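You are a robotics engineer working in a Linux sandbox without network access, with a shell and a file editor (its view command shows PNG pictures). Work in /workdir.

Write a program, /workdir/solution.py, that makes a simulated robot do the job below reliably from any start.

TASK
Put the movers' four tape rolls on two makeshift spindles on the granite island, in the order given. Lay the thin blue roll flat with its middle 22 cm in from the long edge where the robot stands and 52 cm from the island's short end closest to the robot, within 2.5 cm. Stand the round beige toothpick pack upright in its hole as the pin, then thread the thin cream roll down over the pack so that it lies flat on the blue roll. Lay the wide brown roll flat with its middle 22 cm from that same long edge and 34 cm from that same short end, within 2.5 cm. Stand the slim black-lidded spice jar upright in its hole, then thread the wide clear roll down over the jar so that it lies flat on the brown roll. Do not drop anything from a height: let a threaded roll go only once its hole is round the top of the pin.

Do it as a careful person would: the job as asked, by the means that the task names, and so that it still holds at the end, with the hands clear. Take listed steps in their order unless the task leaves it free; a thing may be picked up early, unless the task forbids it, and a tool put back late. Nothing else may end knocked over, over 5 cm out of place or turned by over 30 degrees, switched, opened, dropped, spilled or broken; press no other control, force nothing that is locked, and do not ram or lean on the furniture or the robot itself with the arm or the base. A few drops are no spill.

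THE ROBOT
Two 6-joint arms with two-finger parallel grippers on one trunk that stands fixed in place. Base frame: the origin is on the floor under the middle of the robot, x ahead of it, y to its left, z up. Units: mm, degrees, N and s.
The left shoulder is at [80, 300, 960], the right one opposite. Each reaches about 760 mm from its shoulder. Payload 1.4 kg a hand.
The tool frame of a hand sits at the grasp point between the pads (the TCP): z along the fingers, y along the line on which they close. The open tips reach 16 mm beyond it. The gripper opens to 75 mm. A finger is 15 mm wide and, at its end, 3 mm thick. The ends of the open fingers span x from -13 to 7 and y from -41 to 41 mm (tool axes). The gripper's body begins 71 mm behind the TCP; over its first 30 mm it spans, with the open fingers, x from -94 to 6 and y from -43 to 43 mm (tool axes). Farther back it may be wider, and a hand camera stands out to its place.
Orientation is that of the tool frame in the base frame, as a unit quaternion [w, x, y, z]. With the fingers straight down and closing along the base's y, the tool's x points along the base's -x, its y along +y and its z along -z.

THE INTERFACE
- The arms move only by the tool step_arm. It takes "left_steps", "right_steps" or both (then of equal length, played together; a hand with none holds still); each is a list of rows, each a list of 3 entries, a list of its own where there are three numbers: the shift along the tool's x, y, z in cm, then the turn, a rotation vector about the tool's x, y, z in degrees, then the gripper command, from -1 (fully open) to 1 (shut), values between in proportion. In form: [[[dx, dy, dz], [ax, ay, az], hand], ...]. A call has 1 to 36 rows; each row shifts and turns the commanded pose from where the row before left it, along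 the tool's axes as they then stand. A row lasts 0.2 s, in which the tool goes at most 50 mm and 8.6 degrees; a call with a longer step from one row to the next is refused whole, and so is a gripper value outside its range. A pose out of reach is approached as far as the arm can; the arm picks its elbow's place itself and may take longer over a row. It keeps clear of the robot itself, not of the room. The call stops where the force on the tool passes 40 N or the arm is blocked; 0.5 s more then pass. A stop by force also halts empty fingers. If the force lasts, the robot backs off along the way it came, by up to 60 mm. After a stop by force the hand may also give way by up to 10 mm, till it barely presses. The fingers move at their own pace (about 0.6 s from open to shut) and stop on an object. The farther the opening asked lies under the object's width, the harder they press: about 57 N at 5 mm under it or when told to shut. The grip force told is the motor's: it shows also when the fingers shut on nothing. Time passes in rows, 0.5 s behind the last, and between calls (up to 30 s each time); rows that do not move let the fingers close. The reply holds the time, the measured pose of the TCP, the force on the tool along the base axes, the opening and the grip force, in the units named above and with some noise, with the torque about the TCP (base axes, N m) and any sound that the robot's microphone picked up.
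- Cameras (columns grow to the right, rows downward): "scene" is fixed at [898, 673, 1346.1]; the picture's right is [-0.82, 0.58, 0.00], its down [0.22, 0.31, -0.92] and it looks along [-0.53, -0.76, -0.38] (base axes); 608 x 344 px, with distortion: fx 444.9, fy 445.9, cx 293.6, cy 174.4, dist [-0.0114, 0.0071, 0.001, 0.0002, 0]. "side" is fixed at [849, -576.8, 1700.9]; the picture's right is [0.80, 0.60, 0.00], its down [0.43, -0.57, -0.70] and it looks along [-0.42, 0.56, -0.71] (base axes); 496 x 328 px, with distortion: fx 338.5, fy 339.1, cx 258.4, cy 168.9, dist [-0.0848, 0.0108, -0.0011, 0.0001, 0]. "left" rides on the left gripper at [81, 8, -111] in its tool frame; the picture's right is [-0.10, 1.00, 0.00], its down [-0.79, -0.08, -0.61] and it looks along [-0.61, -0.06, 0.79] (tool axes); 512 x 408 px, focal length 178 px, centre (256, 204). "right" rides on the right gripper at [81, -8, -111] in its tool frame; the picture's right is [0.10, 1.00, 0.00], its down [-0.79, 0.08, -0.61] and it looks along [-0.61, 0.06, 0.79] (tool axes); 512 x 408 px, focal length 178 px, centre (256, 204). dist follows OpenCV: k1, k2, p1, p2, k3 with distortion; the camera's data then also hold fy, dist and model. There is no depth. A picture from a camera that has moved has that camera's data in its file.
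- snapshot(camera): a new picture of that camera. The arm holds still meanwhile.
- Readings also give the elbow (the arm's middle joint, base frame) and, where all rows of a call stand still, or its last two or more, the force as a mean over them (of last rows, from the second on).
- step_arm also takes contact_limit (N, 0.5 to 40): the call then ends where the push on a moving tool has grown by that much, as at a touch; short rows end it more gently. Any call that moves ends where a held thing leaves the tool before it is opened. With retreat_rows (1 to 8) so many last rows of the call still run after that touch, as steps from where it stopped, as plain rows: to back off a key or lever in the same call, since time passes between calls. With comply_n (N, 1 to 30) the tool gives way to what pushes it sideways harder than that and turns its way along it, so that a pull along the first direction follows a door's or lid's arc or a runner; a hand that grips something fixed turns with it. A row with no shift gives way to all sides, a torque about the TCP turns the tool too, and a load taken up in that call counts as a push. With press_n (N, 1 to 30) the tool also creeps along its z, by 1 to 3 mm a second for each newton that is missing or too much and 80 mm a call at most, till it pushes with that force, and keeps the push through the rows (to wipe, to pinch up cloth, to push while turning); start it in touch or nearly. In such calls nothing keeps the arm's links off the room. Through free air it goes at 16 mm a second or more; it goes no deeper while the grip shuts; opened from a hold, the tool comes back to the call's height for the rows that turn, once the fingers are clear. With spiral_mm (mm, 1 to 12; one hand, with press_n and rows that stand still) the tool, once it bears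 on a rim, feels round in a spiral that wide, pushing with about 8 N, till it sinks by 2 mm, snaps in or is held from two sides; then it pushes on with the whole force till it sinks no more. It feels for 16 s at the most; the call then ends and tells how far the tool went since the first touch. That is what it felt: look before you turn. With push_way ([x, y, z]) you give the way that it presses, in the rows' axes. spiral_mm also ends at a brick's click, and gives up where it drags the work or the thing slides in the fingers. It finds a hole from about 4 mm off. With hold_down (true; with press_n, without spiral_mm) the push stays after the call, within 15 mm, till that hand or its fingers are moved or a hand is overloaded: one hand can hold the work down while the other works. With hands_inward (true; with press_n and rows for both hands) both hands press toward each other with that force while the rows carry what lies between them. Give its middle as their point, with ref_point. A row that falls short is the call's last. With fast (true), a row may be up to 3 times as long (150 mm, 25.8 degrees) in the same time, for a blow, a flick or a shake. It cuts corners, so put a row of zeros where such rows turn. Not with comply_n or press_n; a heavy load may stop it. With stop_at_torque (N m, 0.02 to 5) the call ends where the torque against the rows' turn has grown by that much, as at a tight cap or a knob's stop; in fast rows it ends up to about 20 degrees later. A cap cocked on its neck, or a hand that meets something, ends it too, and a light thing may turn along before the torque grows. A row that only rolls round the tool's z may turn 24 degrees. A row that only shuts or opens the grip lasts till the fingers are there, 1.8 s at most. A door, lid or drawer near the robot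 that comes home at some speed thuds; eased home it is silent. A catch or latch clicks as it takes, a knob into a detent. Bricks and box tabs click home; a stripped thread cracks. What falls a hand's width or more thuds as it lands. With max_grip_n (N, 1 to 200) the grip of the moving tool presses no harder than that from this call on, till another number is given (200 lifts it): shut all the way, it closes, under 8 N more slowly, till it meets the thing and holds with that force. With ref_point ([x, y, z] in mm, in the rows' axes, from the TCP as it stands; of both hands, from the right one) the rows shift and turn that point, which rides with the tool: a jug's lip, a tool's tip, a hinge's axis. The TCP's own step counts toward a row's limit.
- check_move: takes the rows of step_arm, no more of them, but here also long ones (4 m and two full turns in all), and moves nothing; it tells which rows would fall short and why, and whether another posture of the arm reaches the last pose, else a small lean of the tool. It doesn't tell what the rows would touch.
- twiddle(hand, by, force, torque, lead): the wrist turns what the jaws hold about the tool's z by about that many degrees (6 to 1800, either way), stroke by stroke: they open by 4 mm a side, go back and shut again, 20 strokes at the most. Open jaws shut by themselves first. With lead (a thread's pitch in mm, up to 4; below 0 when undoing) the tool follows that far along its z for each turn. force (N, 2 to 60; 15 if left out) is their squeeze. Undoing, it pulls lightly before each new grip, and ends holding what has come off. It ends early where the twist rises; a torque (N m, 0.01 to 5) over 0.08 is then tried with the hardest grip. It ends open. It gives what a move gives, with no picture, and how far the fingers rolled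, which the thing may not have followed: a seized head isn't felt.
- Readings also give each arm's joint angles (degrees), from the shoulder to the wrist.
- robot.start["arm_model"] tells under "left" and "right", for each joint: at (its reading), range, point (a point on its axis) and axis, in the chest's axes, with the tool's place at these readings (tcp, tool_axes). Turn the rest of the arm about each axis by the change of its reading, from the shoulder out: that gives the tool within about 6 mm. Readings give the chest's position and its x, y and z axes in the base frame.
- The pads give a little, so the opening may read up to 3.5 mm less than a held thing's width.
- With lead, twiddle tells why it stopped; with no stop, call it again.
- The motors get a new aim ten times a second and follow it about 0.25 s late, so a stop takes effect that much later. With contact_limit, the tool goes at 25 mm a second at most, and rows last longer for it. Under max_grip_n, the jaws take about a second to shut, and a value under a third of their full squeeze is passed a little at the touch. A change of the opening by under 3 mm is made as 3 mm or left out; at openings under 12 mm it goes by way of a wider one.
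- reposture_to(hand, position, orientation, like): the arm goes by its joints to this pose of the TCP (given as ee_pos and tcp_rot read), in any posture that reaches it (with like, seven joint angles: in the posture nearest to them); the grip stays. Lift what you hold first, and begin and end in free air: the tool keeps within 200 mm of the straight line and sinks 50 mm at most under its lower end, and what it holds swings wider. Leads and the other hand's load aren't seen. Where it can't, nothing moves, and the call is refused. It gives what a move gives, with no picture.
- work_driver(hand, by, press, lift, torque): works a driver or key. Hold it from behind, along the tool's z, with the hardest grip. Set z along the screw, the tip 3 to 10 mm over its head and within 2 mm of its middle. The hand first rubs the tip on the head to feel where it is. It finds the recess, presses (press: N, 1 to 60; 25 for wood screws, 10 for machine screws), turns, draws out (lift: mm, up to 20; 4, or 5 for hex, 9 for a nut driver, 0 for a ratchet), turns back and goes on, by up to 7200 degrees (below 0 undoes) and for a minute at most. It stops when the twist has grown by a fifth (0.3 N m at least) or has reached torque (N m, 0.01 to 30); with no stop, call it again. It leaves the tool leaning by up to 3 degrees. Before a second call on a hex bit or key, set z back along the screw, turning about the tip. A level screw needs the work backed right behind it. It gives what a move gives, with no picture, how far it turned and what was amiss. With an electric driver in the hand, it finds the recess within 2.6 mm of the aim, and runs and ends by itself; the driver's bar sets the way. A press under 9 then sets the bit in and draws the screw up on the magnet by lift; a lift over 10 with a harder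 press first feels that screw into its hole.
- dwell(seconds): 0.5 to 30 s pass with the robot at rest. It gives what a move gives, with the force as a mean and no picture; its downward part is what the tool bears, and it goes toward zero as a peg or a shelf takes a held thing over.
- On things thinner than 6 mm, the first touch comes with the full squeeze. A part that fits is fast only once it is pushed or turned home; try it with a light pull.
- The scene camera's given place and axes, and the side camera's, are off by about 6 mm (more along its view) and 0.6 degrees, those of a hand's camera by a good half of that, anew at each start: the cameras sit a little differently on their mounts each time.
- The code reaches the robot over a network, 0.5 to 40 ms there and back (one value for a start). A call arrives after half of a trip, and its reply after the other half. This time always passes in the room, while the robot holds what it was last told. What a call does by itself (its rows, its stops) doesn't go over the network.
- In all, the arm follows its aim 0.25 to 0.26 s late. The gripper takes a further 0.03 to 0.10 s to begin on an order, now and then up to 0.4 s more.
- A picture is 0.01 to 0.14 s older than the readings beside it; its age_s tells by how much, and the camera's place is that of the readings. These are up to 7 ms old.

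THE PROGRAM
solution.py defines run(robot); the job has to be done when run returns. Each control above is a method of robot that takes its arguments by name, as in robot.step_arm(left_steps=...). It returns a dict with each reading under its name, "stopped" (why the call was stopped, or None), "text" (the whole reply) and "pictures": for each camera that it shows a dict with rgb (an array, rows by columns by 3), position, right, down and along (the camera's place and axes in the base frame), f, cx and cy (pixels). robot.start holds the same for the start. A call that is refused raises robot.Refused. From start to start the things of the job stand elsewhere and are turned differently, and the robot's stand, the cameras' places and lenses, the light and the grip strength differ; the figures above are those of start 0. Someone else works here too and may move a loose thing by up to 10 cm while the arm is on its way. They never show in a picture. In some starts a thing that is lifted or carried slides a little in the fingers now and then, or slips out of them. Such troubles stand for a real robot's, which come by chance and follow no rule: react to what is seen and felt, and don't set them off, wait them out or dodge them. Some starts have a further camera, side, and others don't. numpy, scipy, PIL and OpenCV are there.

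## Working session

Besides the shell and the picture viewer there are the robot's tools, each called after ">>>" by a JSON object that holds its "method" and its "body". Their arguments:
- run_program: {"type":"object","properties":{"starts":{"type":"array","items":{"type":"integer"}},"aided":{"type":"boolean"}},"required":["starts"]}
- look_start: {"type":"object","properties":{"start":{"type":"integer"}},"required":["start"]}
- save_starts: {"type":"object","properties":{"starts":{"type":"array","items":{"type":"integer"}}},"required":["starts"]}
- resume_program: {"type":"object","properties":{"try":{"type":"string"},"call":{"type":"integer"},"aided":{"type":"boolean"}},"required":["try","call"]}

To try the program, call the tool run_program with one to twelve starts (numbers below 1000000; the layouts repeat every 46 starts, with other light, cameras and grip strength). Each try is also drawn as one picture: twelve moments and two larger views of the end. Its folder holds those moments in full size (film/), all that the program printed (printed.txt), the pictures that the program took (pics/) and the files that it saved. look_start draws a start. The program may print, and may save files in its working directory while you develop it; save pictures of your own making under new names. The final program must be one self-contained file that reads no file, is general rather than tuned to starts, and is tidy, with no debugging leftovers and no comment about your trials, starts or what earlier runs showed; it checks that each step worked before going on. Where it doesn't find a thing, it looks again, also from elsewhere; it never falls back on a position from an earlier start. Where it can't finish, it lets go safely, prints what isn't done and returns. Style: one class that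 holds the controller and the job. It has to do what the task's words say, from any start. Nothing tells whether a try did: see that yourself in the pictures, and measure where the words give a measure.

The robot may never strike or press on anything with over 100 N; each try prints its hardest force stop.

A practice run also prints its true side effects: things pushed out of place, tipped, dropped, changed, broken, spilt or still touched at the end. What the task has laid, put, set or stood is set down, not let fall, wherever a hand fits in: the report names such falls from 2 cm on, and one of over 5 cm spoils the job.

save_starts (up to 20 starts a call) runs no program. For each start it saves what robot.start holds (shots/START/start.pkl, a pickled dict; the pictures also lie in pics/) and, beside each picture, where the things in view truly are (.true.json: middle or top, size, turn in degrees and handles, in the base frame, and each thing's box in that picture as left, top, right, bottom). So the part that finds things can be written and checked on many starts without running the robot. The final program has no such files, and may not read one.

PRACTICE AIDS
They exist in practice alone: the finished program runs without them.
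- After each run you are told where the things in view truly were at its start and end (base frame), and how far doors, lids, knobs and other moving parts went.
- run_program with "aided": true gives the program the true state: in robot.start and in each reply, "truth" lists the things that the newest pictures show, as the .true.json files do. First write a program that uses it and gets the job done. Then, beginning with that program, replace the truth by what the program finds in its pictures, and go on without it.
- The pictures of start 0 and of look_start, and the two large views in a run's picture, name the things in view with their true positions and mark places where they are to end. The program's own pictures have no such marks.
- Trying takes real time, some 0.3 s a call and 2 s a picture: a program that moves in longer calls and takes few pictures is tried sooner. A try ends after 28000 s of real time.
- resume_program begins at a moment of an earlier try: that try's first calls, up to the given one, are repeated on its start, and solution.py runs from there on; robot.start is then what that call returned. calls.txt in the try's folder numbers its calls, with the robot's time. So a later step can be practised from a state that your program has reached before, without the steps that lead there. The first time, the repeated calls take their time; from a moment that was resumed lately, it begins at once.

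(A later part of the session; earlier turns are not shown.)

```bash
cd /workdir; cat src/know.py src/plan.py
```

```text
    # ---- The filter

    def assume(self, name, value, deviations):
        """Sets one part of the state anew, unrelated to the rest."""
        part = self.part[name]
        self.state[part], self.doubt[part], self.doubt[:, part] = value, 0, 0
        self.doubt[part, part] = np.square(deviations)

    def loosen(self, name, deviations):
        self.doubt[self.part[name], self.part[name]] += np.square(deviations)

    def stand(self, name, foot, deviation):
        """Notes that a thing stands upright about there."""
        self.assume(name, np.r_[foot, UP], [deviation, deviation, 0.5, 0.005, 0.005, 0])
        self.found.add(name)

    def drift(self, hand, tool):
        """A hand's error changes as it moves, and wildly so along the arm where the elbow is nearly straight.

        It stems from the joints before the last, so in tool axes it turns with that one.
        """
        arm, part, spin = self.arms[hand], self.part[hand], self.now[hand + "_joint angles"][-1]
        change, outward = np.linalg.inv(arm.seen_at) @ tool, self.outward(hand, tool[:3, 3])
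        way = np.linalg.norm(change[:3, 3]) / 100 + Rotation.from_matrix(change[:3, :3]).magnitude() / 0.3
        kept = np.exp(-(0.3 + way) * (HAND_DRIFT / HAND_ERROR) ** 2 / 2)
        wild = np.interp(self.margins(hand, np.array([arm.seen_at, tool]))[0].min(), [2, 8, 40], [25, 10, 0])
        onward = np.eye(len(self.state))
        onward[np.ix_(part, part)] = kept * block_diag(np.eye(3), turn((spin - arm.spin) * UP))
        self.state, self.doubt, arm.seen_at, arm.spin = onward @ self.state, onward @ self.doubt @ onward.T, tool, spin
        self.loosen(hand, HAND_ERROR * np.sqrt(1 - kept ** 2))
        self.doubt[np.ix_(part[:3], part[:3])] += wild ** 2 * (np.outer(outward, outward) + 0.12 * np.diag(UP))

    def truly(self, camera, told, state):
        error = state[self.part[camera]]
        return frame(told[:3, 3] + error[:3], told[:3, :3] @ turn(error[3:]))

    def placed(self, view, state):
        """Where the view's camera really was."""
        if view.camera not in HANDS:
            return self.truly(view.camera, view.told, state)
        arm = self.arms[view.camera]
        return self.truly(view.camera, view.tool, state) @ arm.mount @ frame(arm.mount_error)

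    def island(self, state):
        """The frame of the island's near corner."""
        x, y, yaw = (state[self.part[name][0]] for name in (*EDGES, "yaw"))
        return frame(turn(yaw * UP) @ [x, y, TOP], turn(yaw * UP))

    def expected(self, view, name, state):
        """The pose of a thing or an island's edge in the camera's frame; a held thing's state is in tool axes."""
        if name in EDGES:
            island, (middle, run) = self.island(state), np.array(EDGES[name], float)
            outside = (view.told[:3, 3] - island[:3, 3]) @ np.cross(UP, run) > 0
            pose = carried(island, np.r_[middle - SLAB * outside * UP, run])
        else:
            pose = state[self.part[name]]
        if name in self.held:
            arm = self.arms[self.held[name]]
            if self.held[name] == view.camera:
                return carried(np.linalg.inv(arm.mount @ frame(arm.mount_error)), pose)
            pose = carried(self.truly(self.held[name], self.reading(self.held[name]), state), pose)
        return carried(np.linalg.inv(self.placed(view, state)), pose)

    def poses(self, view, but=None):
        return {name: self.expected(view, name, self.state) for name in THINGS if name in self.found and name != but}

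    def linearise(self, view, name, state):
        pose, slopes = self.expected(view, name, state), np.zeros((6, len(state)))
        for part in {view.camera, name, self.held.get(name, "yaw")}:
            for index in self.part[part]:
                nudged = state + 1e-3 * (np.arange(len(state)) == index)
                slopes[:, index] = (self.expected(view, name, nudged) - pose) * 1e3
        return pose, slopes

    @staticmethod
    def slack(pose):
        """Covariance of what the plain shapes leave unexplained."""
        result = np.diag([0.3 + pose[:3] @ pose[:3] * 0.002 ** 2] * 3 + [0.015 ** 2] * 3)
        result[:3, :3] += np.outer(pose[:3], pose[:3]) * 0.012 ** 2
        return result

    def measure(self, view, name):
        """Fits a thing or an edge near where it is expected; None where too little of it is in view."""
        pose, slopes = self.linearise(view, name, self.state)
        others = self.poses(view, name)
        patch = self.patch(name, pose, others)
        if patch.on @ view.usable[cells(view, patch.points)] < 0.25:
            return None
        return self.fit(view, name, pose, slopes @ self.doubt @ slopes.T + self.slack(pose), others)

    def absorb(self, view, name, sight):
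        """Corrects the state by a sighting, unless the two contradict each other."""
        state, noise = self.state, sight.noise + self.slack(sight.pose)
        for _ in range(3):
            pose, slopes = self.linearise(view, name, state)
            news = sight.pose - pose - slopes @ (self.state - state)
            weight = np.linalg.inv(slopes @ self.doubt @ slopes.T + noise)
            gain = self.doubt @ slopes.T @ weight
            state = self.state + gain @ news
        sight.surprise = news @ weight @ news
        if sight.surprise > 30:
            return False
        doubt = self.doubt - gain @ slopes @ self.doubt
        self.state, self.doubt = state, (doubt + doubt.T) / 2
        return True

    def candidates(self, view, name, around=None):
        """Sightings of an upright thing anywhere on the top, or within a hand's breadth of a place; best first."""
        x, y = self.island(self.state)[:2, 3]
        y = y if "short end" in self.found else 700
        spots = np.dstack(np.broadcast_arrays(*np.ogrid[x + 10:920:7, -650:y - 10:7], TOP)).reshape(-1, 3)
        if around is not None:
            spots = spots[np.linalg.norm(spots - around, axis=1) < 160]
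        for other in self.found & set(THINGS) - set(self.held) - {name}:
            gap = np.linalg.norm((spots - self.state[self.part[other]][:3])[:, :2], axis=1)
            spots = spots[(gap > THINGS[name].radius + THINGS[other].radius - 20)
                          | (gap < abs(THINGS[name].hole - THINGS[other].hole) / 2)]
        if STEPS[name].level and self.found >= set(STEPS[name].hosts):
            spots = np.vstack([spots, self.goal(STEPS[name])])
        kept, sights = (self.state.copy(), self.doubt.copy(), set(self.found)), []
        for spot in self.scan(view, name, spots, self.poses(view, name)):
            self.stand(name, spot, 12)
            sights.append(self.measure(view, name))
            if sights[-1]:
                sights[-1].spot = spot
        self.state, self.doubt, self.found = kept
        return sorted(filter(None, sights), key=lambda sight: -sight.quality)

    # ---- Looking

    def follow(self, view, name):
        """Sees a known thing or edge where it is expected, and learns from it; notes it if its place is empty."""
        if name in THINGS:
            self.loosen(name, [1, 1, 1, 0.025, 0.025, 0.025] if name in self.held else [0.3, 0.3, 0, 0, 0, 0])
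        sight = self.measure(view, name)
        plain = bool(sight) and min(sight.colours, sight.edges) > 0.2 and sight.quality > 0.35
        good = plain and self.absorb(view, name, sight)
        if sight and not good and (plain or sight.quality < 0.3):
            view.missed.add(name)
        self.note(view, name, sight, good)
        return good

    def search(self, view, name, quality):
        """Looks for a thing that is not where it was, or has not been seen yet."""
        if name in self.held:
            self.loosen(name, [7, 7, 7, 0.15, 0.15, 0.15])
            return self.follow(view, name)
        around = self.state[self.part[name]][:3] if name in self.found else None
        for sight in self.candidates(view, name, around)[:1]:
            self.note(view, name + "?", sight, sight.quality > quality)
            if sight.quality > quality:
                self.stand(name, sight.spot, 40)
                return self.absorb(view, name, sight)
        return False

    def search_edge(self, view, name):
        """Slides an edge across the picture to where the granite ends."""
        kept, scores = self.state[self.part[name]], {}
        for place in np.arange(*((200, 520) if name == "long edge" else (60, 800)), 6.0):
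            self.assume(name, place, 12)
            pose = self.expected(view, name, self.state)
            scores[place] = self.rate(view, self.patch(name, pose, self.poses(view)), pose, pose[None])[0]
        self.assume(name, max(scores, key=scores.get), 12)
        sight = self.measure(view, name)
        self.note(view, name + "?", sight, True)
        self.assume(name, kept, 300)
        if sight and sight.colours > 0.45 and sight.edges > 0.35:
            self.assume(name, max(scores, key=scores.get), 50)
            self.absorb(view, name, sight)
            self.found.add(name)

    def study(self, view, wanted=(), edges=False):
        """Learns what a view shows, surest things first; gives the names of those seen."""
        def prominence(name):
            pose = self.expected(view, name, self.state)
            patch = self.patch(name, pose, self.poses(view, name))
            shown = patch.on @ view.usable[cells(view, patch.points)]
            return shown / np.linalg.norm(pose[:3]) * (1 if THINGS[name].hole else 0.4)

        order = sorted(self.found & set(THINGS), key=prominence, reverse=True)
        seen = {name for name in order if self.follow(view, name)}
        if view.camera in HANDS and view.missed - set(self.held) and seen <= set(self.held):
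            doubt = self.doubt.copy()
            self.loosen(view.camera, 1.5 * HAND_ERROR)
            seen |= {name for name in order if name not in self.held and self.follow(view, name)}
            if seen <= set(self.held):
                self.doubt = doubt
        lost = [name for name in THINGS if name in {*wanted, *view.missed} - seen]
        seen |= {name for name in lost if self.search(view, name, 0.4 if name in wanted else 0.55)}
        for name in EDGES if edges else ():
            if name in self.found:
                self.follow(view, name)
            elif name == "long edge" or "long edge" in self.found:
                self.search_edge(view, name)
        return seen

    def note(self, view, name, sight, good):
        pass

    def grabbed(self, name, hand):
        """Notes that a thing now rides with the hand."""
        self.assume(name, carried(np.linalg.inv(self.tool(hand)), self.pose(name)), [4, 4, 4, 0.06, 0.06, 0.06])
        self.held[name] = hand

    def tool(self, hand):
        """Where the hand really is."""
        return self.truly(hand, self.reading(hand), self.state)

    def pose(self, name):
        """A thing's pose in the base frame."""
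        pose, hand = self.state[self.part[name]], self.held.get(name)
        return carried(self.tool(hand), pose) if hand else pose.copy()

    # ---- Planning; `tools` are true frames of a hand, `aims` are frames as its motors read them

    @staticmethod
    def chain(model, chest):
        """An arm as three links in the upright plane that its first joint turns."""
        points, axes, joints = np.add(model["point"], chest), np.array(model["axis"]), [1, 3, 4]
        wrist = points[6] + axes[6] * ((points[5] - points[6]) @ axes[6])
        flat = [complex((point - points[0]) @ np.cross(axes[1], UP), point[2]) for point in (*points[joints], wrist)]
        return Record(base=points[0], shoulder=flat[0], links=np.diff(flat), at=np.array(model["at"])[joints],
                      limits=np.array(model["range"])[joints], wrist=model["tool_axes"] @ (wrist - chest - model["tcp"]))

    def outward(self, hand, points):
        return unit((points - self.arms[hand].chain.base) * [1, 1, 0])

    def aims(self, hand, tools):
        error = self.state[self.part[hand]]
        return frame(-error[:3]) @ tools @ frame(np.zeros(3), turn(-error[3:]))

    def margins(self, hand, aims):
        """At each aim, the mm to the arm's full stretch and the degrees to its joints' ends."""
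        chain = self.arms[hand].chain
        wrist = aims[..., :3, 3] + aims[..., :3, :3] @ chain.wrist
        outward, lengths = self.outward(hand, wrist), abs(chain.links)
        x, y, z, place = ((v * outward).sum(-1) + 1j * v[..., 2]
                          for v in (*np.moveaxis(aims[..., :3, :3], -1, 0), wrist - chain.base * [1, 1, 0]))
        span = place - lengths[2] * z / abs(z) - chain.shoulder
        cosine = (lengths[0] ** 2 + abs(span) ** 2 - lengths[1] ** 2) / (2 * lengths[0] * abs(span))
        upper = lengths[0] * np.exp(1j * (np.angle(span) + np.arccos(np.clip(cosine, -1, 1))))
        joints = chain.at - np.diff(np.angle(np.stack([upper, span - upper, z], -1) / chain.links, True), prepend=0)
        bend, spin = np.arccos(np.minimum(abs(z), 1)), np.arctan2((y / z).imag, -(x / z).imag)
        degrees = np.minimum(np.minimum(joints - chain.limits[:, 0], chain.limits[:, 1] - joints).min(-1),
                             np.minimum(85 - np.degrees(bend), 115 - abs(np.degrees(spin))))
        return lengths[:2].sum() - abs(span), degrees

    def reach(self, hand, tools):
        """About how many mm the arm has to spare."""
        stretch, degrees = self.margins(hand, self.aims(hand, tools))
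        return np.minimum(stretch, np.where(degrees < 0, 15, 3) * degrees)

    def balls(self, hand, jaws):
        finger = FINGER_BALLS + [0, jaws / 2, 0, 0]
        return np.vstack([finger, finger * [1, -1, 1, 1], HAND_BALLS * [1, HANDS[hand], 1, 1]])

    def body(self, name):
        """The frame of a held thing's foot in tool axes."""
        foot, axis = np.split(self.state[self.part[name]], 2)
        axis = unit(axis)
        front = ahead(np.eye(3), axis)
        return frame(foot, np.array([front, np.cross(axis, front), axis]).T)

    def grip(self, name):
        """The tool's frame counted from the foot of the thing that it holds, as that is to be carried."""
        pitch = HOLDS[self.arms[self.held[name]].hold].pitch
        return frame(np.zeros(3), turn([0, pitch, 0])) @ np.linalg.inv(self.body(name))

    def load(self, name):
        """Balls along the rims of a held thing, in tool axes."""
        shape, body, ring = THINGS[name], self.body(name), turn(np.arange(0, 360, 30)[:, None] * UP)[:, :, 0]
        rims = np.vstack([(shape.radius - 8) * ring + height * UP for height in (10, shape.height - 10)])
        return np.c_[rims @ body[:3, :3].T + body[:3, 3], np.full(len(rims), 10)]

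    def room(self, tools, balls, ignored):
        """How far the balls stay from the top and from the things on it."""
        points = (tools[..., :3, :3] @ balls[:, :3].T).swapaxes(-1, -2) + tools[..., None, :3, 3]
        gaps = points[..., 2] - TOP + 10
        for name in self.found & set(THINGS) - set(self.held) - set(ignored):
            offsets = points - self.pose(name)[:3]
            beside = np.hypot(offsets[..., 0], offsets[..., 1]) - THINGS[name].radius
            above = offsets[..., 2] - THINGS[name].height
            gaps = np.minimum(gaps, np.where(np.minimum(beside, above) > 0, np.hypot(beside, above),
                                             np.maximum(beside, above)))
        return (gaps - balls[:, 3]).min(-1)

    @staticmethod
    def grips(hand, name, hold):
        """Ways to take a thing, as tool frames counted from its foot, and their costs.

        The higher the grip, the flatter the hand can lie without its camera meeting the top, and the farther
        it reaches.
        """
        shape, ways = THINGS[name], []
        if hold == "wall":
            for tilt, side in itertools.product(range(20, 57, 3), (1, -1)):
                axes, depth = facing(0, tilt), 12 + shape.height / 8
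                tip = [0.35 * depth * np.tan(np.radians(tilt)), side * ((shape.radius + shape.hole) / 2 - 1.5),
                       shape.height - depth]
                ways.append((frame(tip - axes @ [3, 0, 16], axes), 0.2 * tilt))
        elif hold == "body":
            for tilt in range(28, 93, 2):
                axes = facing(0, tilt)
                tip, deep = -axes[2] @ [7, 0, 16], 14 if name == "pack" else 6 - 10 * axes[2, 2]
                ways += [(frame((shape.height - depth) * UP, axes), 0.2 * tilt + extra)
                         for depth, extra in ((deep, 0), (11 - tip, 20), (7 - tip, 45))]
        else:
            axes = facing(0, 90 - HOLDS[hold].pitch) @ turn(90 * HANDS[hand] * UP)
            ways.append((frame([15 - shape.radius, 0, shape.height / 2] - axes @ [0, 0, 16], axes), 0.0))
        return map(np.array, zip(*ways))

    @staticmethod
    def backed(tools, up, back=0):
        """Tools raised, and drawn back against their heading."""
        return frame(up * UP - back * ahead(tools)) @ tools

    def stance(self, plan, up=0, back=0):
        return self.backed(frame(self.pose(plan.name)[:3]) @ plan.stance, up, back)

    def stances(self, hand, name, hold, grips, step=None):
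        """For each grip the heading's turn and the cost of taking the thing, or of putting it where a step says."""
        foot = self.goal(step) if step else self.pose(name)[:3]
        outward, ignored = self.outward(hand, foot), [name, *(step.hosts if step and hold == "wall" else ())]
        turns = turn((np.degrees(np.arctan2(outward[1], outward[0])) + HEADINGS)[:, None] * UP)
        if step:
            jaws, way = HOLDS[hold].putting, {(step.rise + 5, 0), (step.fall, 0), (step.fall, step.drag)}
        else:
            jaws, way = HOLDS[hold].taking, {HOLDS[hold].near, (0, 0)}
        path = np.stack([self.backed(frame(foot, turns)[:, None] @ grips, *offset) for offset in way])
        reach, room = self.reach(hand, path).min(0), self.room(path, self.balls(hand, jaws), ignored).min(0)
        held = name in self.held
        barred = (reach < (-30 if held or hold == "body" else -10)) | (room < (-2 if held else 3))
        cost = (0.05 * abs(HEADINGS[:, None]) + 0.04 * np.maximum(25 - reach, 0) ** 2 + 4 * np.maximum(-reach, 0)
                + 0.04 * np.maximum(25 - room, 0) ** 2 + IMPOSSIBLE * barred)
        return turns[cost.argmin(0)], cost.min(0) + IMPOSSIBLE * bool(step and self.gap(step) < 8)

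    def goal(self, step):
        """Where a step puts the foot of its thing."""
        origin = frame(np.r_[self.pose(step.hosts[-1])[:2], TOP]) if step.hosts else self.island(self.state)
        return carried(origin, np.r_[step.spot, UP])[:3]

    def gap(self, step):
        """How far from the others a step puts its thing."""
        foot, others = self.goal(step), self.found & set(THINGS) - {step.name, *step.hosts}
        return min((np.hypot(*(self.pose(other)[:2] - foot[:2])) - THINGS[other].radius for other in others),
                   default=np.inf) - THINGS[step.name].radius

    def plan(self, steps, hands=HANDS, hold=None):
        """The cheapest hand and grip that take a thing through some steps."""
        name, plans = steps[0].name, []
        hold = hold or ("wall" if THINGS[name].hole else "body")
        leftward = self.pose(name)[1] - np.mean([self.goal(site)[1] for site in SITES])
        for hand in hands:
            grips, own_costs = self.grips(hand, name, hold)
            turns, costs = self.stances(hand, name, hold, grips)
            costs += own_costs + sum(self.stances(hand, name, hold, grips, step)[1] for step in steps)
            costs += 4 * (grips[:, 1, 3] * leftward > 44 * 200)
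            costs += self.rng.uniform(0, min(len(self.setbacks), 4), len(costs))
            best = costs.argmin()
            plans.append(Record(name=name, hand=hand, hold=hold, steps=steps, cost=costs[best],
                                stance=frame(np.zeros(3), turns[best]) @ grips[best]))
        return cheapest(plans)

    def ahead_of(self, step, sequel):
        """The plan for a step that only prepares another, with the cost of both."""
        plan, part, kept = self.plan([step]), self.part[step.name], self.pose(step.name)
        if plan.cost < IMPOSSIBLE:
            self.state[part] = np.r_[self.goal(step), UP]
            plan.cost += 15 + sequel().cost
            self.state[part] = kept
        return plan

    def asides(self, name):
        """Steps that set a thing aside at a free place."""
        steps = [placing(name, (), (x, y, 0)) for x in (80, 150, 220) for y in range(-740, -79, 60)]
        return [step for step in steps if self.gap(step) > 35
                and all(np.linalg.norm(np.subtract(step.spot, site.spot)) > 140 for site in SITES)]

    def perch(self, hand):
        """The step that lays the clear roll on the brown one, with an overhang toward an arm."""
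        return placing("clear", ("brown",), 48 * UP - 24 * self.outward(hand, self.pose("brown")[:3]), fall=6)

    def approach(self, step):
        """The plan for a step itself or, if its pin stands too far off, the next one toward hooking that."""
        direct, foot = self.plan([step]), self.pose(step.name)[:3]
        distance, hand = min((np.hypot(*(foot - arm.chain.base)[:2]), hand) for hand, arm in self.arms.items())
        if direct.hold != "body" or distance < FAR:
            return direct
        noose = placing("clear", (step.name,), 26 * UP, THINGS[step.name].height - 8, drag=distance - FAR + 35)

        def hooking():
            plan = self.plan([noose, self.perch(hand)], [hand], "faces")
            plan.cost += max(40 - 20 * len(self.setbacks), 0)
            return plan

        return cheapest([direct, hooking(), self.ahead_of(self.perch(hand), hooking)])

    def choose(self, step):
        """The next carry toward a step; it may be one that sets the step's thing or an obstacle aside."""
        best = self.approach(step)
        for other in list(STEPS)[list(STEPS).index(step.name):]:
            for aside in self.asides(other) if best.cost > 50 else ():
                best = cheapest([best, self.ahead_of(aside, lambda: self.approach(step))])
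        if best.cost >= IMPOSSIBLE:
            self.unsure.add(step.name)
            raise RuntimeError(f"the {step.name} is out of reach or hemmed in")
        return best

    def route(self, hand, goal):
        """Corners of a short way to the goal that keeps the hand and its load off everything."""
        start, balls = self.tool(hand), self.balls(hand, self.now[hand + "_grip_width"])
        balls = np.vstack([balls, *(self.load(name) for name in self.held if self.held[name] == hand)])
        ends = np.array([start, goal])
        at_ends = np.minimum(self.room(ends, balls, ()), 25)
        offsets = (0, 0), (30, 0), (60, 0), (100, 0), (30, 30), (60, 40), (100, 60), (60, 90), (110, 110), (150, 150)
        raised = [[frame(up * UP - back * self.outward(hand, end[:3, 3])) @ end for up, back in offsets] for end in ends]

        def cost(corners):
            path = np.concatenate([between(*leg, 15) for leg in itertools.pairwise([start, *corners])])
            from_ends = np.linalg.norm(path[:, None, :3, 3] - ends[:, :3, 3], axis=2)
            wanted = np.minimum((at_ends + 0.4 * from_ends).min(1), 30)
            return (np.linalg.norm(np.diff(path[:, :3, 3], axis=0, prepend=ends[:1, :3, 3]), axis=1).sum()
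                    + 60 * np.maximum(wanted - self.room(path, balls, ()), 0).max()
                    + 500 * np.maximum(1 - self.reach(hand, self.backed(path, 20)), 0).max())

        return min(((*pair, goal) for pair in itertools.product(*raised)), key=cost)
```

```bash
cd /workdir; cat src/move.py src/job.py; cat dev/harness.py dev/inject_pack.py
```

```text
    # ---- Moving

    def move(self, hand, aims=(), pace=30, rest=0, **options):
        """Commands the hand through the aims; raises RuntimeError if it is stopped or loses its load."""
        arm, path = self.arms[hand], [self.arms[hand].aim]
        for aim in aims:
            path += list(between(path[-1], aim, pace))
        path = np.array(path + path[-1:] * rest)
        rows = [[(step[:3, 3] / 10).tolist(), twist(step[:3, :3]).tolist(), float(1 - arm.jaws / 37.5)]
                for step in np.linalg.inv(path[:-1]) @ path[1:]]
        lag = np.clip((arm.aim - self.reading(hand))[:3, 3], -20, 45)
        arm.aim, arm.parked = path[-1], arm.parked and not len(aims)
        for first in range(0, len(rows), 36):
            self.now = self.robot.step_arm(**{hand + "_steps": rows[first:first + 36]}, **options)
            short = re.findall(r"short by ([\d.]+) mm and ([\d.]+) degrees", self.now["text"])
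            stuck = any(float(mm) > 2 or float(degrees) > 6 for mm, degrees in short)
            trouble = self.now["stopped"] or (stuck and f"the {hand} arm cannot get there")
            if trouble or short:
                tool, arm.astray = self.reading(hand), True
                arm.aim = frame(tool[:3, 3] + lag if trouble else arm.aim[:3, 3], tool[:3, :3])
            for name in list(self.held):
                if self.now[self.held[name] + "_grip_width"] < 6:
                    self.lose(name)
                    trouble = f"the {name} has slipped out of the fingers"
            if trouble:
                raise RuntimeError(trouble)

    def lose(self, name):
        foot = self.pose(name)[:3]
        del self.held[name]
        self.stand(name, np.r_[foot[:2], TOP], 20)
        self.unsure.add(name)

    def come_to_rest(self, hand):
        """A joint that sticks may break free late, so this waits till the readings stand still."""
        for _ in range(4):
            before = self.reading(hand)
            self.move(hand, rest=1)
            if abs(self.reading(hand) - before).max() < 1.5:
                break

    def set_jaws(self, hand, width, **options):
        self.arms[hand].jaws = min(width, 75)
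        self.move(hand, rest=3, **options)

    def reachable(self, hand, aim, point=np.zeros(3)):
        """The nearest aim that leaves the elbow a little bent: drawn back, or tilted up about a point of the load."""
        backs, tilts = np.reshape(np.mgrid[0:60, 0:13 if point.any() else 1], (2, -1, 1))
        tilted = aim @ frame(point, turn(tilts * (np.cross(ahead(aim), UP) @ aim[:3, :3]))) @ frame(-point)
        aims = frame(-backs * self.outward(hand, aim[:3, 3])) @ tilted
        return aims[np.argmin((backs + 1.5 * tilts)[:, 0] + 100 * np.maximum(SPARE - self.margins(hand, aims)[0], 0))]

    def travel(self, hand, goal):
        """Goes round the things to a goal in free air; there it sets the aim anew if a stop has blurred it."""
        arm = self.arms[hand]
        sag = np.clip(arm.aim[2, 3] - self.reading(hand)[2, 3], 12, 50)
        aims = [self.reachable(hand, frame(sag * UP) @ self.aims(hand, tool)) for tool in self.route(hand, goal)]
        self.move(hand, aims, 20 if self.held else 30)
        if arm.astray:
            quaternion = np.roll(Rotation.from_matrix(arm.aim[:3, :3]).as_quat(), 1)
            with contextlib.suppress(self.robot.Refused):
                self.now = self.robot.reposture_to(hand=hand, position=arm.aim[:3, 3].tolist(),
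                                                   orientation=quaternion.tolist(), like=self.now[hand + "_joint angles"])
                arm.astray = False

    def steer(self, hand, goal, point=np.zeros(3), stride=14):
        """Leads a point of the tool straight to where the goal has it, making up for sag and friction.

        Upright corrections are halved where the arm overshoots, and grow where it sticks.
        """
        arm, where = self.arms[hand], lambda tool: tool[:3, :3] @ point + tool[:3, 3]
        start, end = where(self.tool(hand)), where(goal)
        count, gain, last = 1 + int(np.linalg.norm(end - start) / stride), 0.7, 0
        for index in range(count + 6):
            tool, lag = self.tool(hand), (arm.aim - self.reading(hand))[:3, 3]
            miss = start + (end - start) * min(index / count, 1) - where(tool)
            level = abs(miss[2]) < 2
            if index >= count and not level:
                gain = gain / 2 if miss[2] * last < 0 else min(1.5 * gain, 1.1) if abs(miss[2] - last) < 1 else gain
            shift = miss * [1, 1, 0 if level else gain] + (end - start) / count * (index < count)
            shift, last = unit(shift) * min(np.linalg.norm(shift), 1.5 * stride), miss[2]
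            swing = twist(goal[:3, :3] @ tool[:3, :3].T)
            swing *= 0.7 * (np.linalg.norm(swing) > 1.5)
            aim = self.reachable(hand, frame(where(arm.aim) + shift, turn(swing)) @ frame(-where(arm.aim)) @ arm.aim, point)
            arrived = index >= count and level and np.linalg.norm(where(aim) - where(arm.aim)) < 1.6
            strained = np.linalg.norm(lag * [1, 1, 0.6]) > 40 and shift @ lag > 0
            if arrived or strained or (lag[2] < -20 and shift[2] <= 0):
                break
            self.move(hand, [aim], 10, rest=1)

    def rise(self, hand, height):
        self.steer(hand, self.backed(self.tool(hand), height), stride=25)

    def go_to_lookout(self, hand, index=0):
        place, heading, tilt = LOOKOUTS[index]
        if index or not self.arms[hand].parked:
            self.travel(hand, frame(np.multiply(place, [1, HANDS[hand], 1]), facing(HANDS[hand] * heading, tilt)))
            self.arms[hand].parked = index == 0

    def park(self, but=None):
        for hand in HANDS:
            if hand != but:
                self.go_to_lookout(hand)

    # ---- The job

    def picture(self, camera):
        if camera in HANDS:
            self.come_to_rest(camera)
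        return self.robot.snapshot(camera=camera)["pictures"][camera]

    def look(self, camera, wanted=(), edges=False):
        seen = self.study(self.develop(camera, self.picture(camera)), wanted, edges)
        self.unsure -= seen
        return seen

    def begin(self):
        """Takes stock of the room, brings the hands over the top and finds how their cameras sit."""
        for camera in self.fixed:
            self.unsure -= self.study(self.develop(camera, self.robot.start["pictures"][camera]), THINGS, True)
        for hand, arm in self.arms.items():
            raised = frame(max(1020 - arm.aim[2, 3], 0) * UP) @ arm.aim
            self.move(hand, [raised, raised @ frame(np.zeros(3), turn([0, -14, 0]))])
        self.park()
        for hand in HANDS:
            picture = self.picture(hand)
            self.calibrate(self.develop(hand, picture))
            self.unsure -= self.study(self.develop(hand, picture), THINGS, True)

    def survey(self):
        """Looks from one place after another till every thing and edge is found, first nearby and then anywhere."""
        views = [(camera, None) for camera in self.fixed]
        views += [(hand, index) for index in range(len(LOOKOUTS)) for hand in HANDS]
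        for _ in range(2):
            for camera, lookout in views:
                if not self.unsure and self.found >= set(EDGES):
                    return
                self.park(but=camera)
                if camera in HANDS:
                    self.go_to_lookout(camera, lookout)
                self.look(camera, [name for name in THINGS if name in self.unsure], True)
            self.found -= self.unsure
        if self.unsure or not self.found >= set(EDGES):
            raise LookupError("not found: " + ", ".join({*THINGS, *EDGES} - self.found))

    def done(self, name):
        hosts = STEPS[name].hosts
        if not self.found >= {name, *hosts, *EDGES} or name in self.held or name in self.unsure:
            return False
        if hosts:
            inner, outer = sorted((THINGS[name], THINGS[hosts[-1]]), key=lambda shape: shape.hole)
            play = outer.hole - inner.radius + 7
        else:
            play = 22 if any(self.done(pin) for pin in STEPS if STEPS[pin].hosts == (name,)) else 12
        miss, axis = np.split(self.pose(name) - np.r_[self.goal(STEPS[name]), 0, 0, 0], 2)
        return np.hypot(*miss[:2]) < play and abs(miss[2]) < 9 and unit(axis)[2] > np.cos(np.radians(10))

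    def sight(self, hand, name):
        """Makes sure by a picture that the thing is still where the hand is going."""
        expected = self.pose(name)[:3]
        if name not in self.look(hand, [name]):
            self.unsure.add(name)
            raise RuntimeError(f"the {name} is not in sight")
        if np.linalg.norm(self.pose(name)[:3] - expected) > 20:
            raise RuntimeError(f"the {name} is not where it was")

    def close_in(self, plan):
        """Brings the open fingers round the thing; gives how far their tips get past where they are to grip."""
        name, hand, front = plan.name, plan.hand, ahead(plan.stance)
        for _ in range(4):
            self.steer(hand, self.stance(plan))
            self.sight(hand, name)
            beyond, aside, above = [front, np.cross(UP, front), UP] @ (self.tool(hand) - self.stance(plan))[:3, 3]
            spent = self.margins(hand, self.arms[hand].aim)[0] < SPARE + 2
            if (spent or abs(beyond) < 5) and abs(aside) < 3 and abs(above) < 3.5:
                break
        past = beyond + 16 * front @ plan.stance[:3, 2]
        if abs(aside) > 8 or above > 7 or past < -15:
            raise RuntimeError(f"the fingers do not get round the {name}")
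        return past

    def pick(self, plan):
        """Takes hold of the thing; tells whether the hold is good enough to carry it."""
        name, hand, shape, hold = plan.name, plan.hand, THINGS[plan.name], HOLDS[plan.hold]
        self.park(but=hand)
        self.arms[hand].jaws, self.arms[hand].hold = hold.taking, plan.hold
        self.travel(hand, self.stance(plan, *hold.far))
        self.sight(hand, name)
        plan = self.plan(plan.steps, [hand], plan.hold)
        if plan.cost >= IMPOSSIBLE:
            raise RuntimeError(f"the {hand} hand has no way to the {name}")
        self.travel(hand, self.stance(plan, *hold.near))
        self.steer(hand, self.stance(plan, *hold.near))
        self.sight(hand, name)
        past = self.close_in(plan)
        self.set_jaws(hand, 0, max_grip_n=30 if name == "pack" else 200)
        size = shape.height if plan.hold == "faces" else shape.radius - shape.hole
        least, most = (size - 7, size + 11) if shape.hole else (size, 2 * size + 4)
        if not least < self.now[hand + "_grip_width"] < most:
            self.unsure.add(name)
            raise RuntimeError(f"the fingers have not caught the {name}")
        self.grabbed(name, hand)
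        return shape.hole or (past > 8 and self.grip(name)[2, 3] < shape.height - 3)

    def draw_in(self, name):
        """Brings a pin that only the fingertips hold nearer, just off the top, to be taken anew."""
        hand = self.held[name]
        self.steer(hand, self.backed(self.tool(hand), 10, 5))
        self.steer(hand, self.backed(self.tool(hand), 0, 45))
        self.look(hand, [name])
        self.rise(hand, TOP - self.pose(name)[2])
        self.release(name)

    def hook(self, noose):
        """Threads the held roll over a far pin, drags that nearer and lifts the roll off again."""
        hand, pin = self.held[noose.name], noose.hosts[0]
        self.lower(noose)
        self.rise(hand, 5)  # Takes up the joints' friction, or the hand would dip as it draws back.
        for back in (noose.drag, THINGS[pin].radius - THINGS[noose.name].hole):
            self.steer(hand, self.backed(self.tool(hand), 0, back), stride=8)
        self.stand(pin, np.r_[self.pose(noose.name)[:2], TOP], 8)
        self.unsure.add(pin)
        self.rise(hand, noose.rise + 15)
        if pin not in self.look(hand, [pin]) or self.pose(noose.name)[2] < TOP + THINGS[pin].height + 15:
            raise RuntimeError(f"the hook has not come clear of the {pin}")

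    def carry(self, plan):
        if not self.pick(plan):
            return self.draw_in(plan.name)
        self.rise(plan.hand, 35)
        self.look(plan.hand, [plan.name])
        if plan.hold == "faces":
            self.hook(plan.steps[0])
        self.put(plan.steps[-1])

    def fitting(self, step):
        """The heading's turn and the cost of a step for a thing as it is held."""
        hand = self.held[step.name]
        turns, costs = self.stances(hand, step.name, self.arms[hand].hold, self.grip(step.name)[None], step)
        return turns[0], costs[0]

    def check_place(self, step):
        if any(host in self.unsure or (step.task and not self.done(host)) for host in step.hosts):
            raise RuntimeError(f"the place for the {step.name} is not as it was")
        if self.fitting(step)[1] >= IMPOSSIBLE:
            raise RuntimeError(f"the {step.name} cannot be put down as it is held")

    def lower(self, step):
        """Brings the held thing over its place, lines it up by pictures and lowers it."""
        self.check_place(step)
        name, hand, heading = step.name, self.held[step.name], self.fitting(step)[0]
        finger_room = heading[:, 1] * np.sign(self.grip(name)[1, 3]) * (3 if step.task and step.level else 0)
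        in_hand, place = lambda: self.state[self.part[name]][:3], lambda: self.goal(step) + finger_room
        stance = lambda height: frame(place() + height * UP, heading) @ self.grip(name)
        self.travel(hand, stance(step.rise + 8))
        looks = (self.look(camera, step.hosts[:1]) for camera in (hand, *self.fixed))
        if not any(seen & set(step.hosts) or not step.hosts for seen in looks):
            self.unsure |= set(step.hosts)
        for attempt in range(5):
            self.check_place(step)
            self.steer(hand, stance(step.rise), in_hand())
            seen = self.look(hand, [name])
            allowed = 2.6 + attempt * (1.8 if "jar" in (name, *step.hosts) else 0.6)
            if name in seen and np.hypot(*(self.pose(name)[:2] - place()[:2])) < allowed:
                break
        else:
            raise RuntimeError(f"the {name} does not line up")
        for _ in range(3):
            self.steer(hand, stance(step.fall), in_hand(), 9)
            self.look(hand)
            miss = self.pose(name)[:3] - place() - step.fall * UP
            if miss[2] < 5 and np.hypot(*miss[:2]) < 6:
                break
        if miss[2] > 10:
            raise RuntimeError(f"the {name} does not go down")

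    def put(self, step):
        self.lower(step)
        self.release(step.name, step.level, threaded=step.task and step.level)

    def release(self, name, level=0, threaded=False):
        """Opens the fingers, draws them out and sees how the thing lies."""
        foot, hand = np.r_[self.pose(name)[:2], TOP + level], self.held.pop(name)
        hold = HOLDS[self.arms[hand].hold]
        self.assume(name, np.r_[foot, UP], [5, 5, 5, 0.07, 0.07, 0])
        self.unsure.add(name)
        self.set_jaws(hand, self.now[hand + "_grip_width"] + (7 if threaded else hold.loose))
        self.steer(hand, self.backed(self.tool(hand), *hold.out), stride=25)
        self.travel(hand, self.backed(self.tool(hand), 20, 45))
        if name in self.look(hand, [name]) and self.done(name):
            self.stand(name, np.r_[self.pose(name)[:2], foot[2]], 2.5)

    def recover(self):
        """Gets the hands clear after a setback, and sets a held thing aside."""
        for hand, arm in self.arms.items():
            if not arm.parked:
                empty, arm.astray = hand not in self.held.values(), True
                if empty and arm.jaws == 0:
                    self.set_jaws(hand, self.now[hand + "_grip_width"] + 20)
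                if empty and arm.hold == "faces":
                    self.steer(hand, self.backed(self.tool(hand), *HOLDS["faces"].out))
                self.rise(hand, max(TOP + 160 - self.tool(hand)[2, 3], 15))
        for name, hand in list(self.held.items()):
            self.look(hand, [name])
            cost = lambda step: self.fitting(step)[1] + 0.1 * np.linalg.norm(self.goal(step) - self.pose(name)[:3])
            self.put(self.perch(hand) if self.arms[hand].hold == "faces" else min(self.asides(name), key=cost))

    def work(self):
        """Carries things till every step holds, also after a last look with the hands clear."""
        checked, troubled = False, False
        for _ in range(30):
            try:
                if troubled:
                    self.recover()
                troubled = False
                self.survey()
                step = next((step for step in STEPS.values() if not self.done(step.name)), None)
                if step:
                    checked = False
                    self.carry(self.choose(step))
                elif checked:
                    return self.park()
                else:
                    checked, self.unsure = True, {name for name in THINGS if THINGS[name].hole}
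            except RuntimeError as trouble:
                print("Setback:", trouble)
                troubled = True
                self.setbacks.append(str(trouble))
                if self.setbacks.count(str(trouble)) > 4:
                    raise

    def let_go(self):
        """Lowers whatever is still held till it touches, and takes the hands away."""
        for name, hand in list(self.held.items()):
            with contextlib.suppress(RuntimeError):
                down = frame((TOP - 5 - self.pose(name)[2]) * UP) @ self.arms[hand].aim
                self.move(hand, [self.reachable(hand, down)], 5, contact_limit=15)
            if name in self.held:
                self.release(name)
        self.park()

    def run(self):
        for phase in (self.begin, self.work, self.let_go):
            try:
                phase()
            except (RuntimeError, LookupError, self.robot.Refused) as trouble:
                print("Stopped:", trouble)
        left = [step.task for name, step in STEPS.items() if not self.done(name)]
        print("Not done: " + "; ".join(left) if left else "Both spindles are done.")


def run(robot):
    Job(robot).run()


class Dev(Job):
    def __init__(s, robot):
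        s.log, s.txt, s.tag = [], '', ''
        super().__init__(robot)
    def note(s, v, n, si, good):
        s.txt += f" {n}:" + (f"{si.colours:.2f}/{si.edges:.2f}/{getattr(si,'surprise',-1):.0f}{'' if good else '!'}" if si else '-')
    def picture(s, camera):
        p = super().picture(camera); s.last = dict(p); s.truth = s.robot.truth
        return p
    def study(s, view, wanted=(), edges=False):
        import copy, sys
        before = copy.deepcopy({k: v for k, v in vars(s).items() if k not in ('robot', 'log', 'last', 'now', 'truth')})
        s.txt = ''; seen = super().study(view, wanted, edges)
        where = '<'.join(f.name + ':' + str(f.lineno) for f in __import__('traceback').extract_stack()[::-1][1:4] if f.name not in ('look', 'sight', 'work', 'run'))
        err = ''
        if getattr(s, 'truth', None):
            kinds = {'masking tape roll': ['cream', 'blue'], 'packing tape roll': ['brown', 'clear'], 'toothpick pack': ['pack'], 'paprika jar': ['jar']}
            for t in s.truth:
                ks = [k for k in kinds.get(t['name'], []) if k in s.found]
                if ks:
                    d = {k: s.pose(k)[:3] + unit(s.pose(k)[3:]) * THINGS[k].height / 2 - t['centre'] for k in ks}; k = min(d, key=lambda k: np.linalg.norm(d[k]))
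                    if k in s.held or k in wanted or np.linalg.norm(d[k]) > 10 or t['tilt'] > 3: err += f" {k}{d[k]}t{t['tilt']}"
        print(f"  #{len(s.log)} look {view.camera} {where} H{s.state[s.part[view.camera]]}{err} |{s.txt.replace(':-','-')}")
        if hasattr(s, 'last'):
            pic = dict(s.last); pic['rgb'] = cv2.imencode('.png', np.asarray(pic['rgb']))[1]
        else: pic = None
        s.log.append(dict(before=before, now={k: v for k, v in s.now.items() if k != 'pictures'}, pic=pic, cam=view.camera, wanted=list(wanted), edges=edges, where=where, truth=getattr(s, 'truth', None), after=s.state.copy()))
        return seen
    def move(s, hand, *a, **k):
        try: super().move(hand, *a, **k)
        finally: print(s.calls, s.now['clock'], hand, 'aim', s.arms[hand].aim[:3, 3], 'at', s.reading(hand)[:3, 3], s.now[hand + '_joint angles'], s.now[hand + '_ft_force'], s.now[hand + '_grip_width'], file=MOVES)
    def pick(s, p):
        print(f"PICK {p.name} {p.hand} cost {p.cost:.0f} tilt {np.degrees(np.arccos(-p.stance[2,2])):.0f} off {p.stance[:3,3]} at {s.pose(p.name)[:3]} to {s.goal(p.steps[0])} {p.hold} aside {not p.steps[0].task} t={s.now['clock']} call {s.calls}")
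        return super().pick(p)
    def close_in(s, p):
        r = super().close_in(p); print('  CLOSE past', round(r, 1), 'plan', p.stance[2, 3].round(1), np.degrees(np.arccos(-p.stance[2,2])).round(), 'true', (s.tool(p.hand)[2, 3] - TOP).round(1), np.degrees(np.arccos(-s.tool(p.hand)[2,2])).round(1)); return r
    def steer(s, hand, goal, point=np.zeros(3), stride=14):
        c = s.calls; super().steer(hand, goal, point, stride); q = np.r_[point, 1]
        print(f"  steer {s.calls-c} miss{((s.tool(hand)-goal)@q)[:3]} ang {np.linalg.norm(twist(goal[:3,:3].T@s.tool(hand)[:3,:3])):.1f} lag{(s.arms[hand].aim-s.reading(hand))[:3,3]} F{s.now[hand+'_ft_force']} w{s.now[hand+'_grip_width']}")
    def set_jaws(s, hand, width, **k):
        super().set_jaws(hand, width, **k); print('  jaws', round(width), s.now[hand + '_grip_width'], s.now[hand + '_finger_force'])
    def release(s, name, *a, **k):
        print('  RELEASE', name, s.pose(name)[:3] - s.goal(STEPS[name]), 'tilt', round(np.degrees(np.arccos(unit(s.pose(name)[3:])[2])), 1))
        super().release(name, *a, **k); print('  LIES', name, s.pose(name)[:3] - s.goal(STEPS[name]), s.done(name))
    @property
    def calls(s): return s.robot.calls


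class Counter:
    def __init__(s, robot): s.r, s.calls, s.start, s.Refused = robot, 0, robot.start, robot.Refused
    def step_arm(s, **k):
        s.calls += 1; r = s.r.step_arm(**k)
        if r["stopped"] or any("sound" in x or "heard" in x or "out of reach" in x for x in r): print("  REPLY", s.calls, {a: b for a, b in r.items() if a not in ("text", "pictures", "truth") and not a.startswith(("left_", "right_", "chest")) and "allow" not in a})
        return r
    def reposture_to(s, **k): s.calls += 1; print("  resync"); return s.r.reposture_to(**k)
    def snapshot(s, **k): s.calls += 1; r = s.r.snapshot(**k); s.truth = r.get('truth'); return r


def run(robot):
    import sys, pickle, io
    np.set_printoptions(precision=1, suppress=True, linewidth=200)
    global MOVES; MOVES = open('moves.txt', 'w', buffering=1)
    out = sys.stdout; sys.stdout = open('notes.txt', 'w', buffering=1)
    j = Dev(Counter(robot))
    try: j.run()
    finally:
        print('END', {n: (j.pose(n)[:3]).round().tolist() for n in THINGS}, j.island(j.state)[:2, 3], 'calls', j.calls)
        verdict = ''
        T = robot.snapshot(camera='scene').get('truth') or []
        C = [t['top'] for t in T + (robot.start.get('truth') or []) if 'near corner' in t['name']]
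        if C:
            for k, g in (('masking', (60, -90)), ('toothpick', (60, -90)), ('packing', (60, 90)), ('paprika', (60, 90))):
                for t in sorted((t for t in T if k in t['name']), key=lambda t: t['centre'][2]):
                    d = np.subtract(t['centre'], [C[0][0] + g[0], C[0][1] + g[1], TOP]); verdict += f" {k[:4]}({d[0]:.0f},{d[1]:.0f},{d[2]:.0f})" + (f"t{t['tilt']}" if t['tilt'] > 2 else '')
        print('VERDICT' + verdict)
        sys.stdout = out; pickle.dump(j.log, open('log.pkl', 'wb'))
        print(''.join((l[:24] + '\n' if 'PICK' in l else l) for l in open('notes.txt') if l.startswith(('Setback', 'Stopped', 'Not done', 'Both', '  REPLY', 'VERDICT')) or 'aside True' in l)[-900:])

class Dev(Dev):
    stage = 0
    def choose(s, step):
        if step.name == 'pack' and s.stage == 0:
            s.stage = 1
            p = s.pose('pack')[:3]; base = s.arms['right'].chain.base
            y = p[1] - 10; q = np.array([base[0] + np.sqrt(733 ** 2 - (y - base[1]) ** 2), y, TOP])
            return s.plan([placing('pack', (), (np.linalg.inv(s.island(s.state)) @ np.r_[q, 1])[:3] * [1, 1, 0])], ['right'])
        return super().choose(step)
    def plan(s, steps, *a):
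        p = super().plan(steps, *a)
        if s.stage == 1 and steps[0].task and p.name == 'pack': p.cost += 300
        return p
    def hook(s, noose):
        s.stage = 2; super().hook(noose)
    def done(s, name):
        return super().done(name)
```

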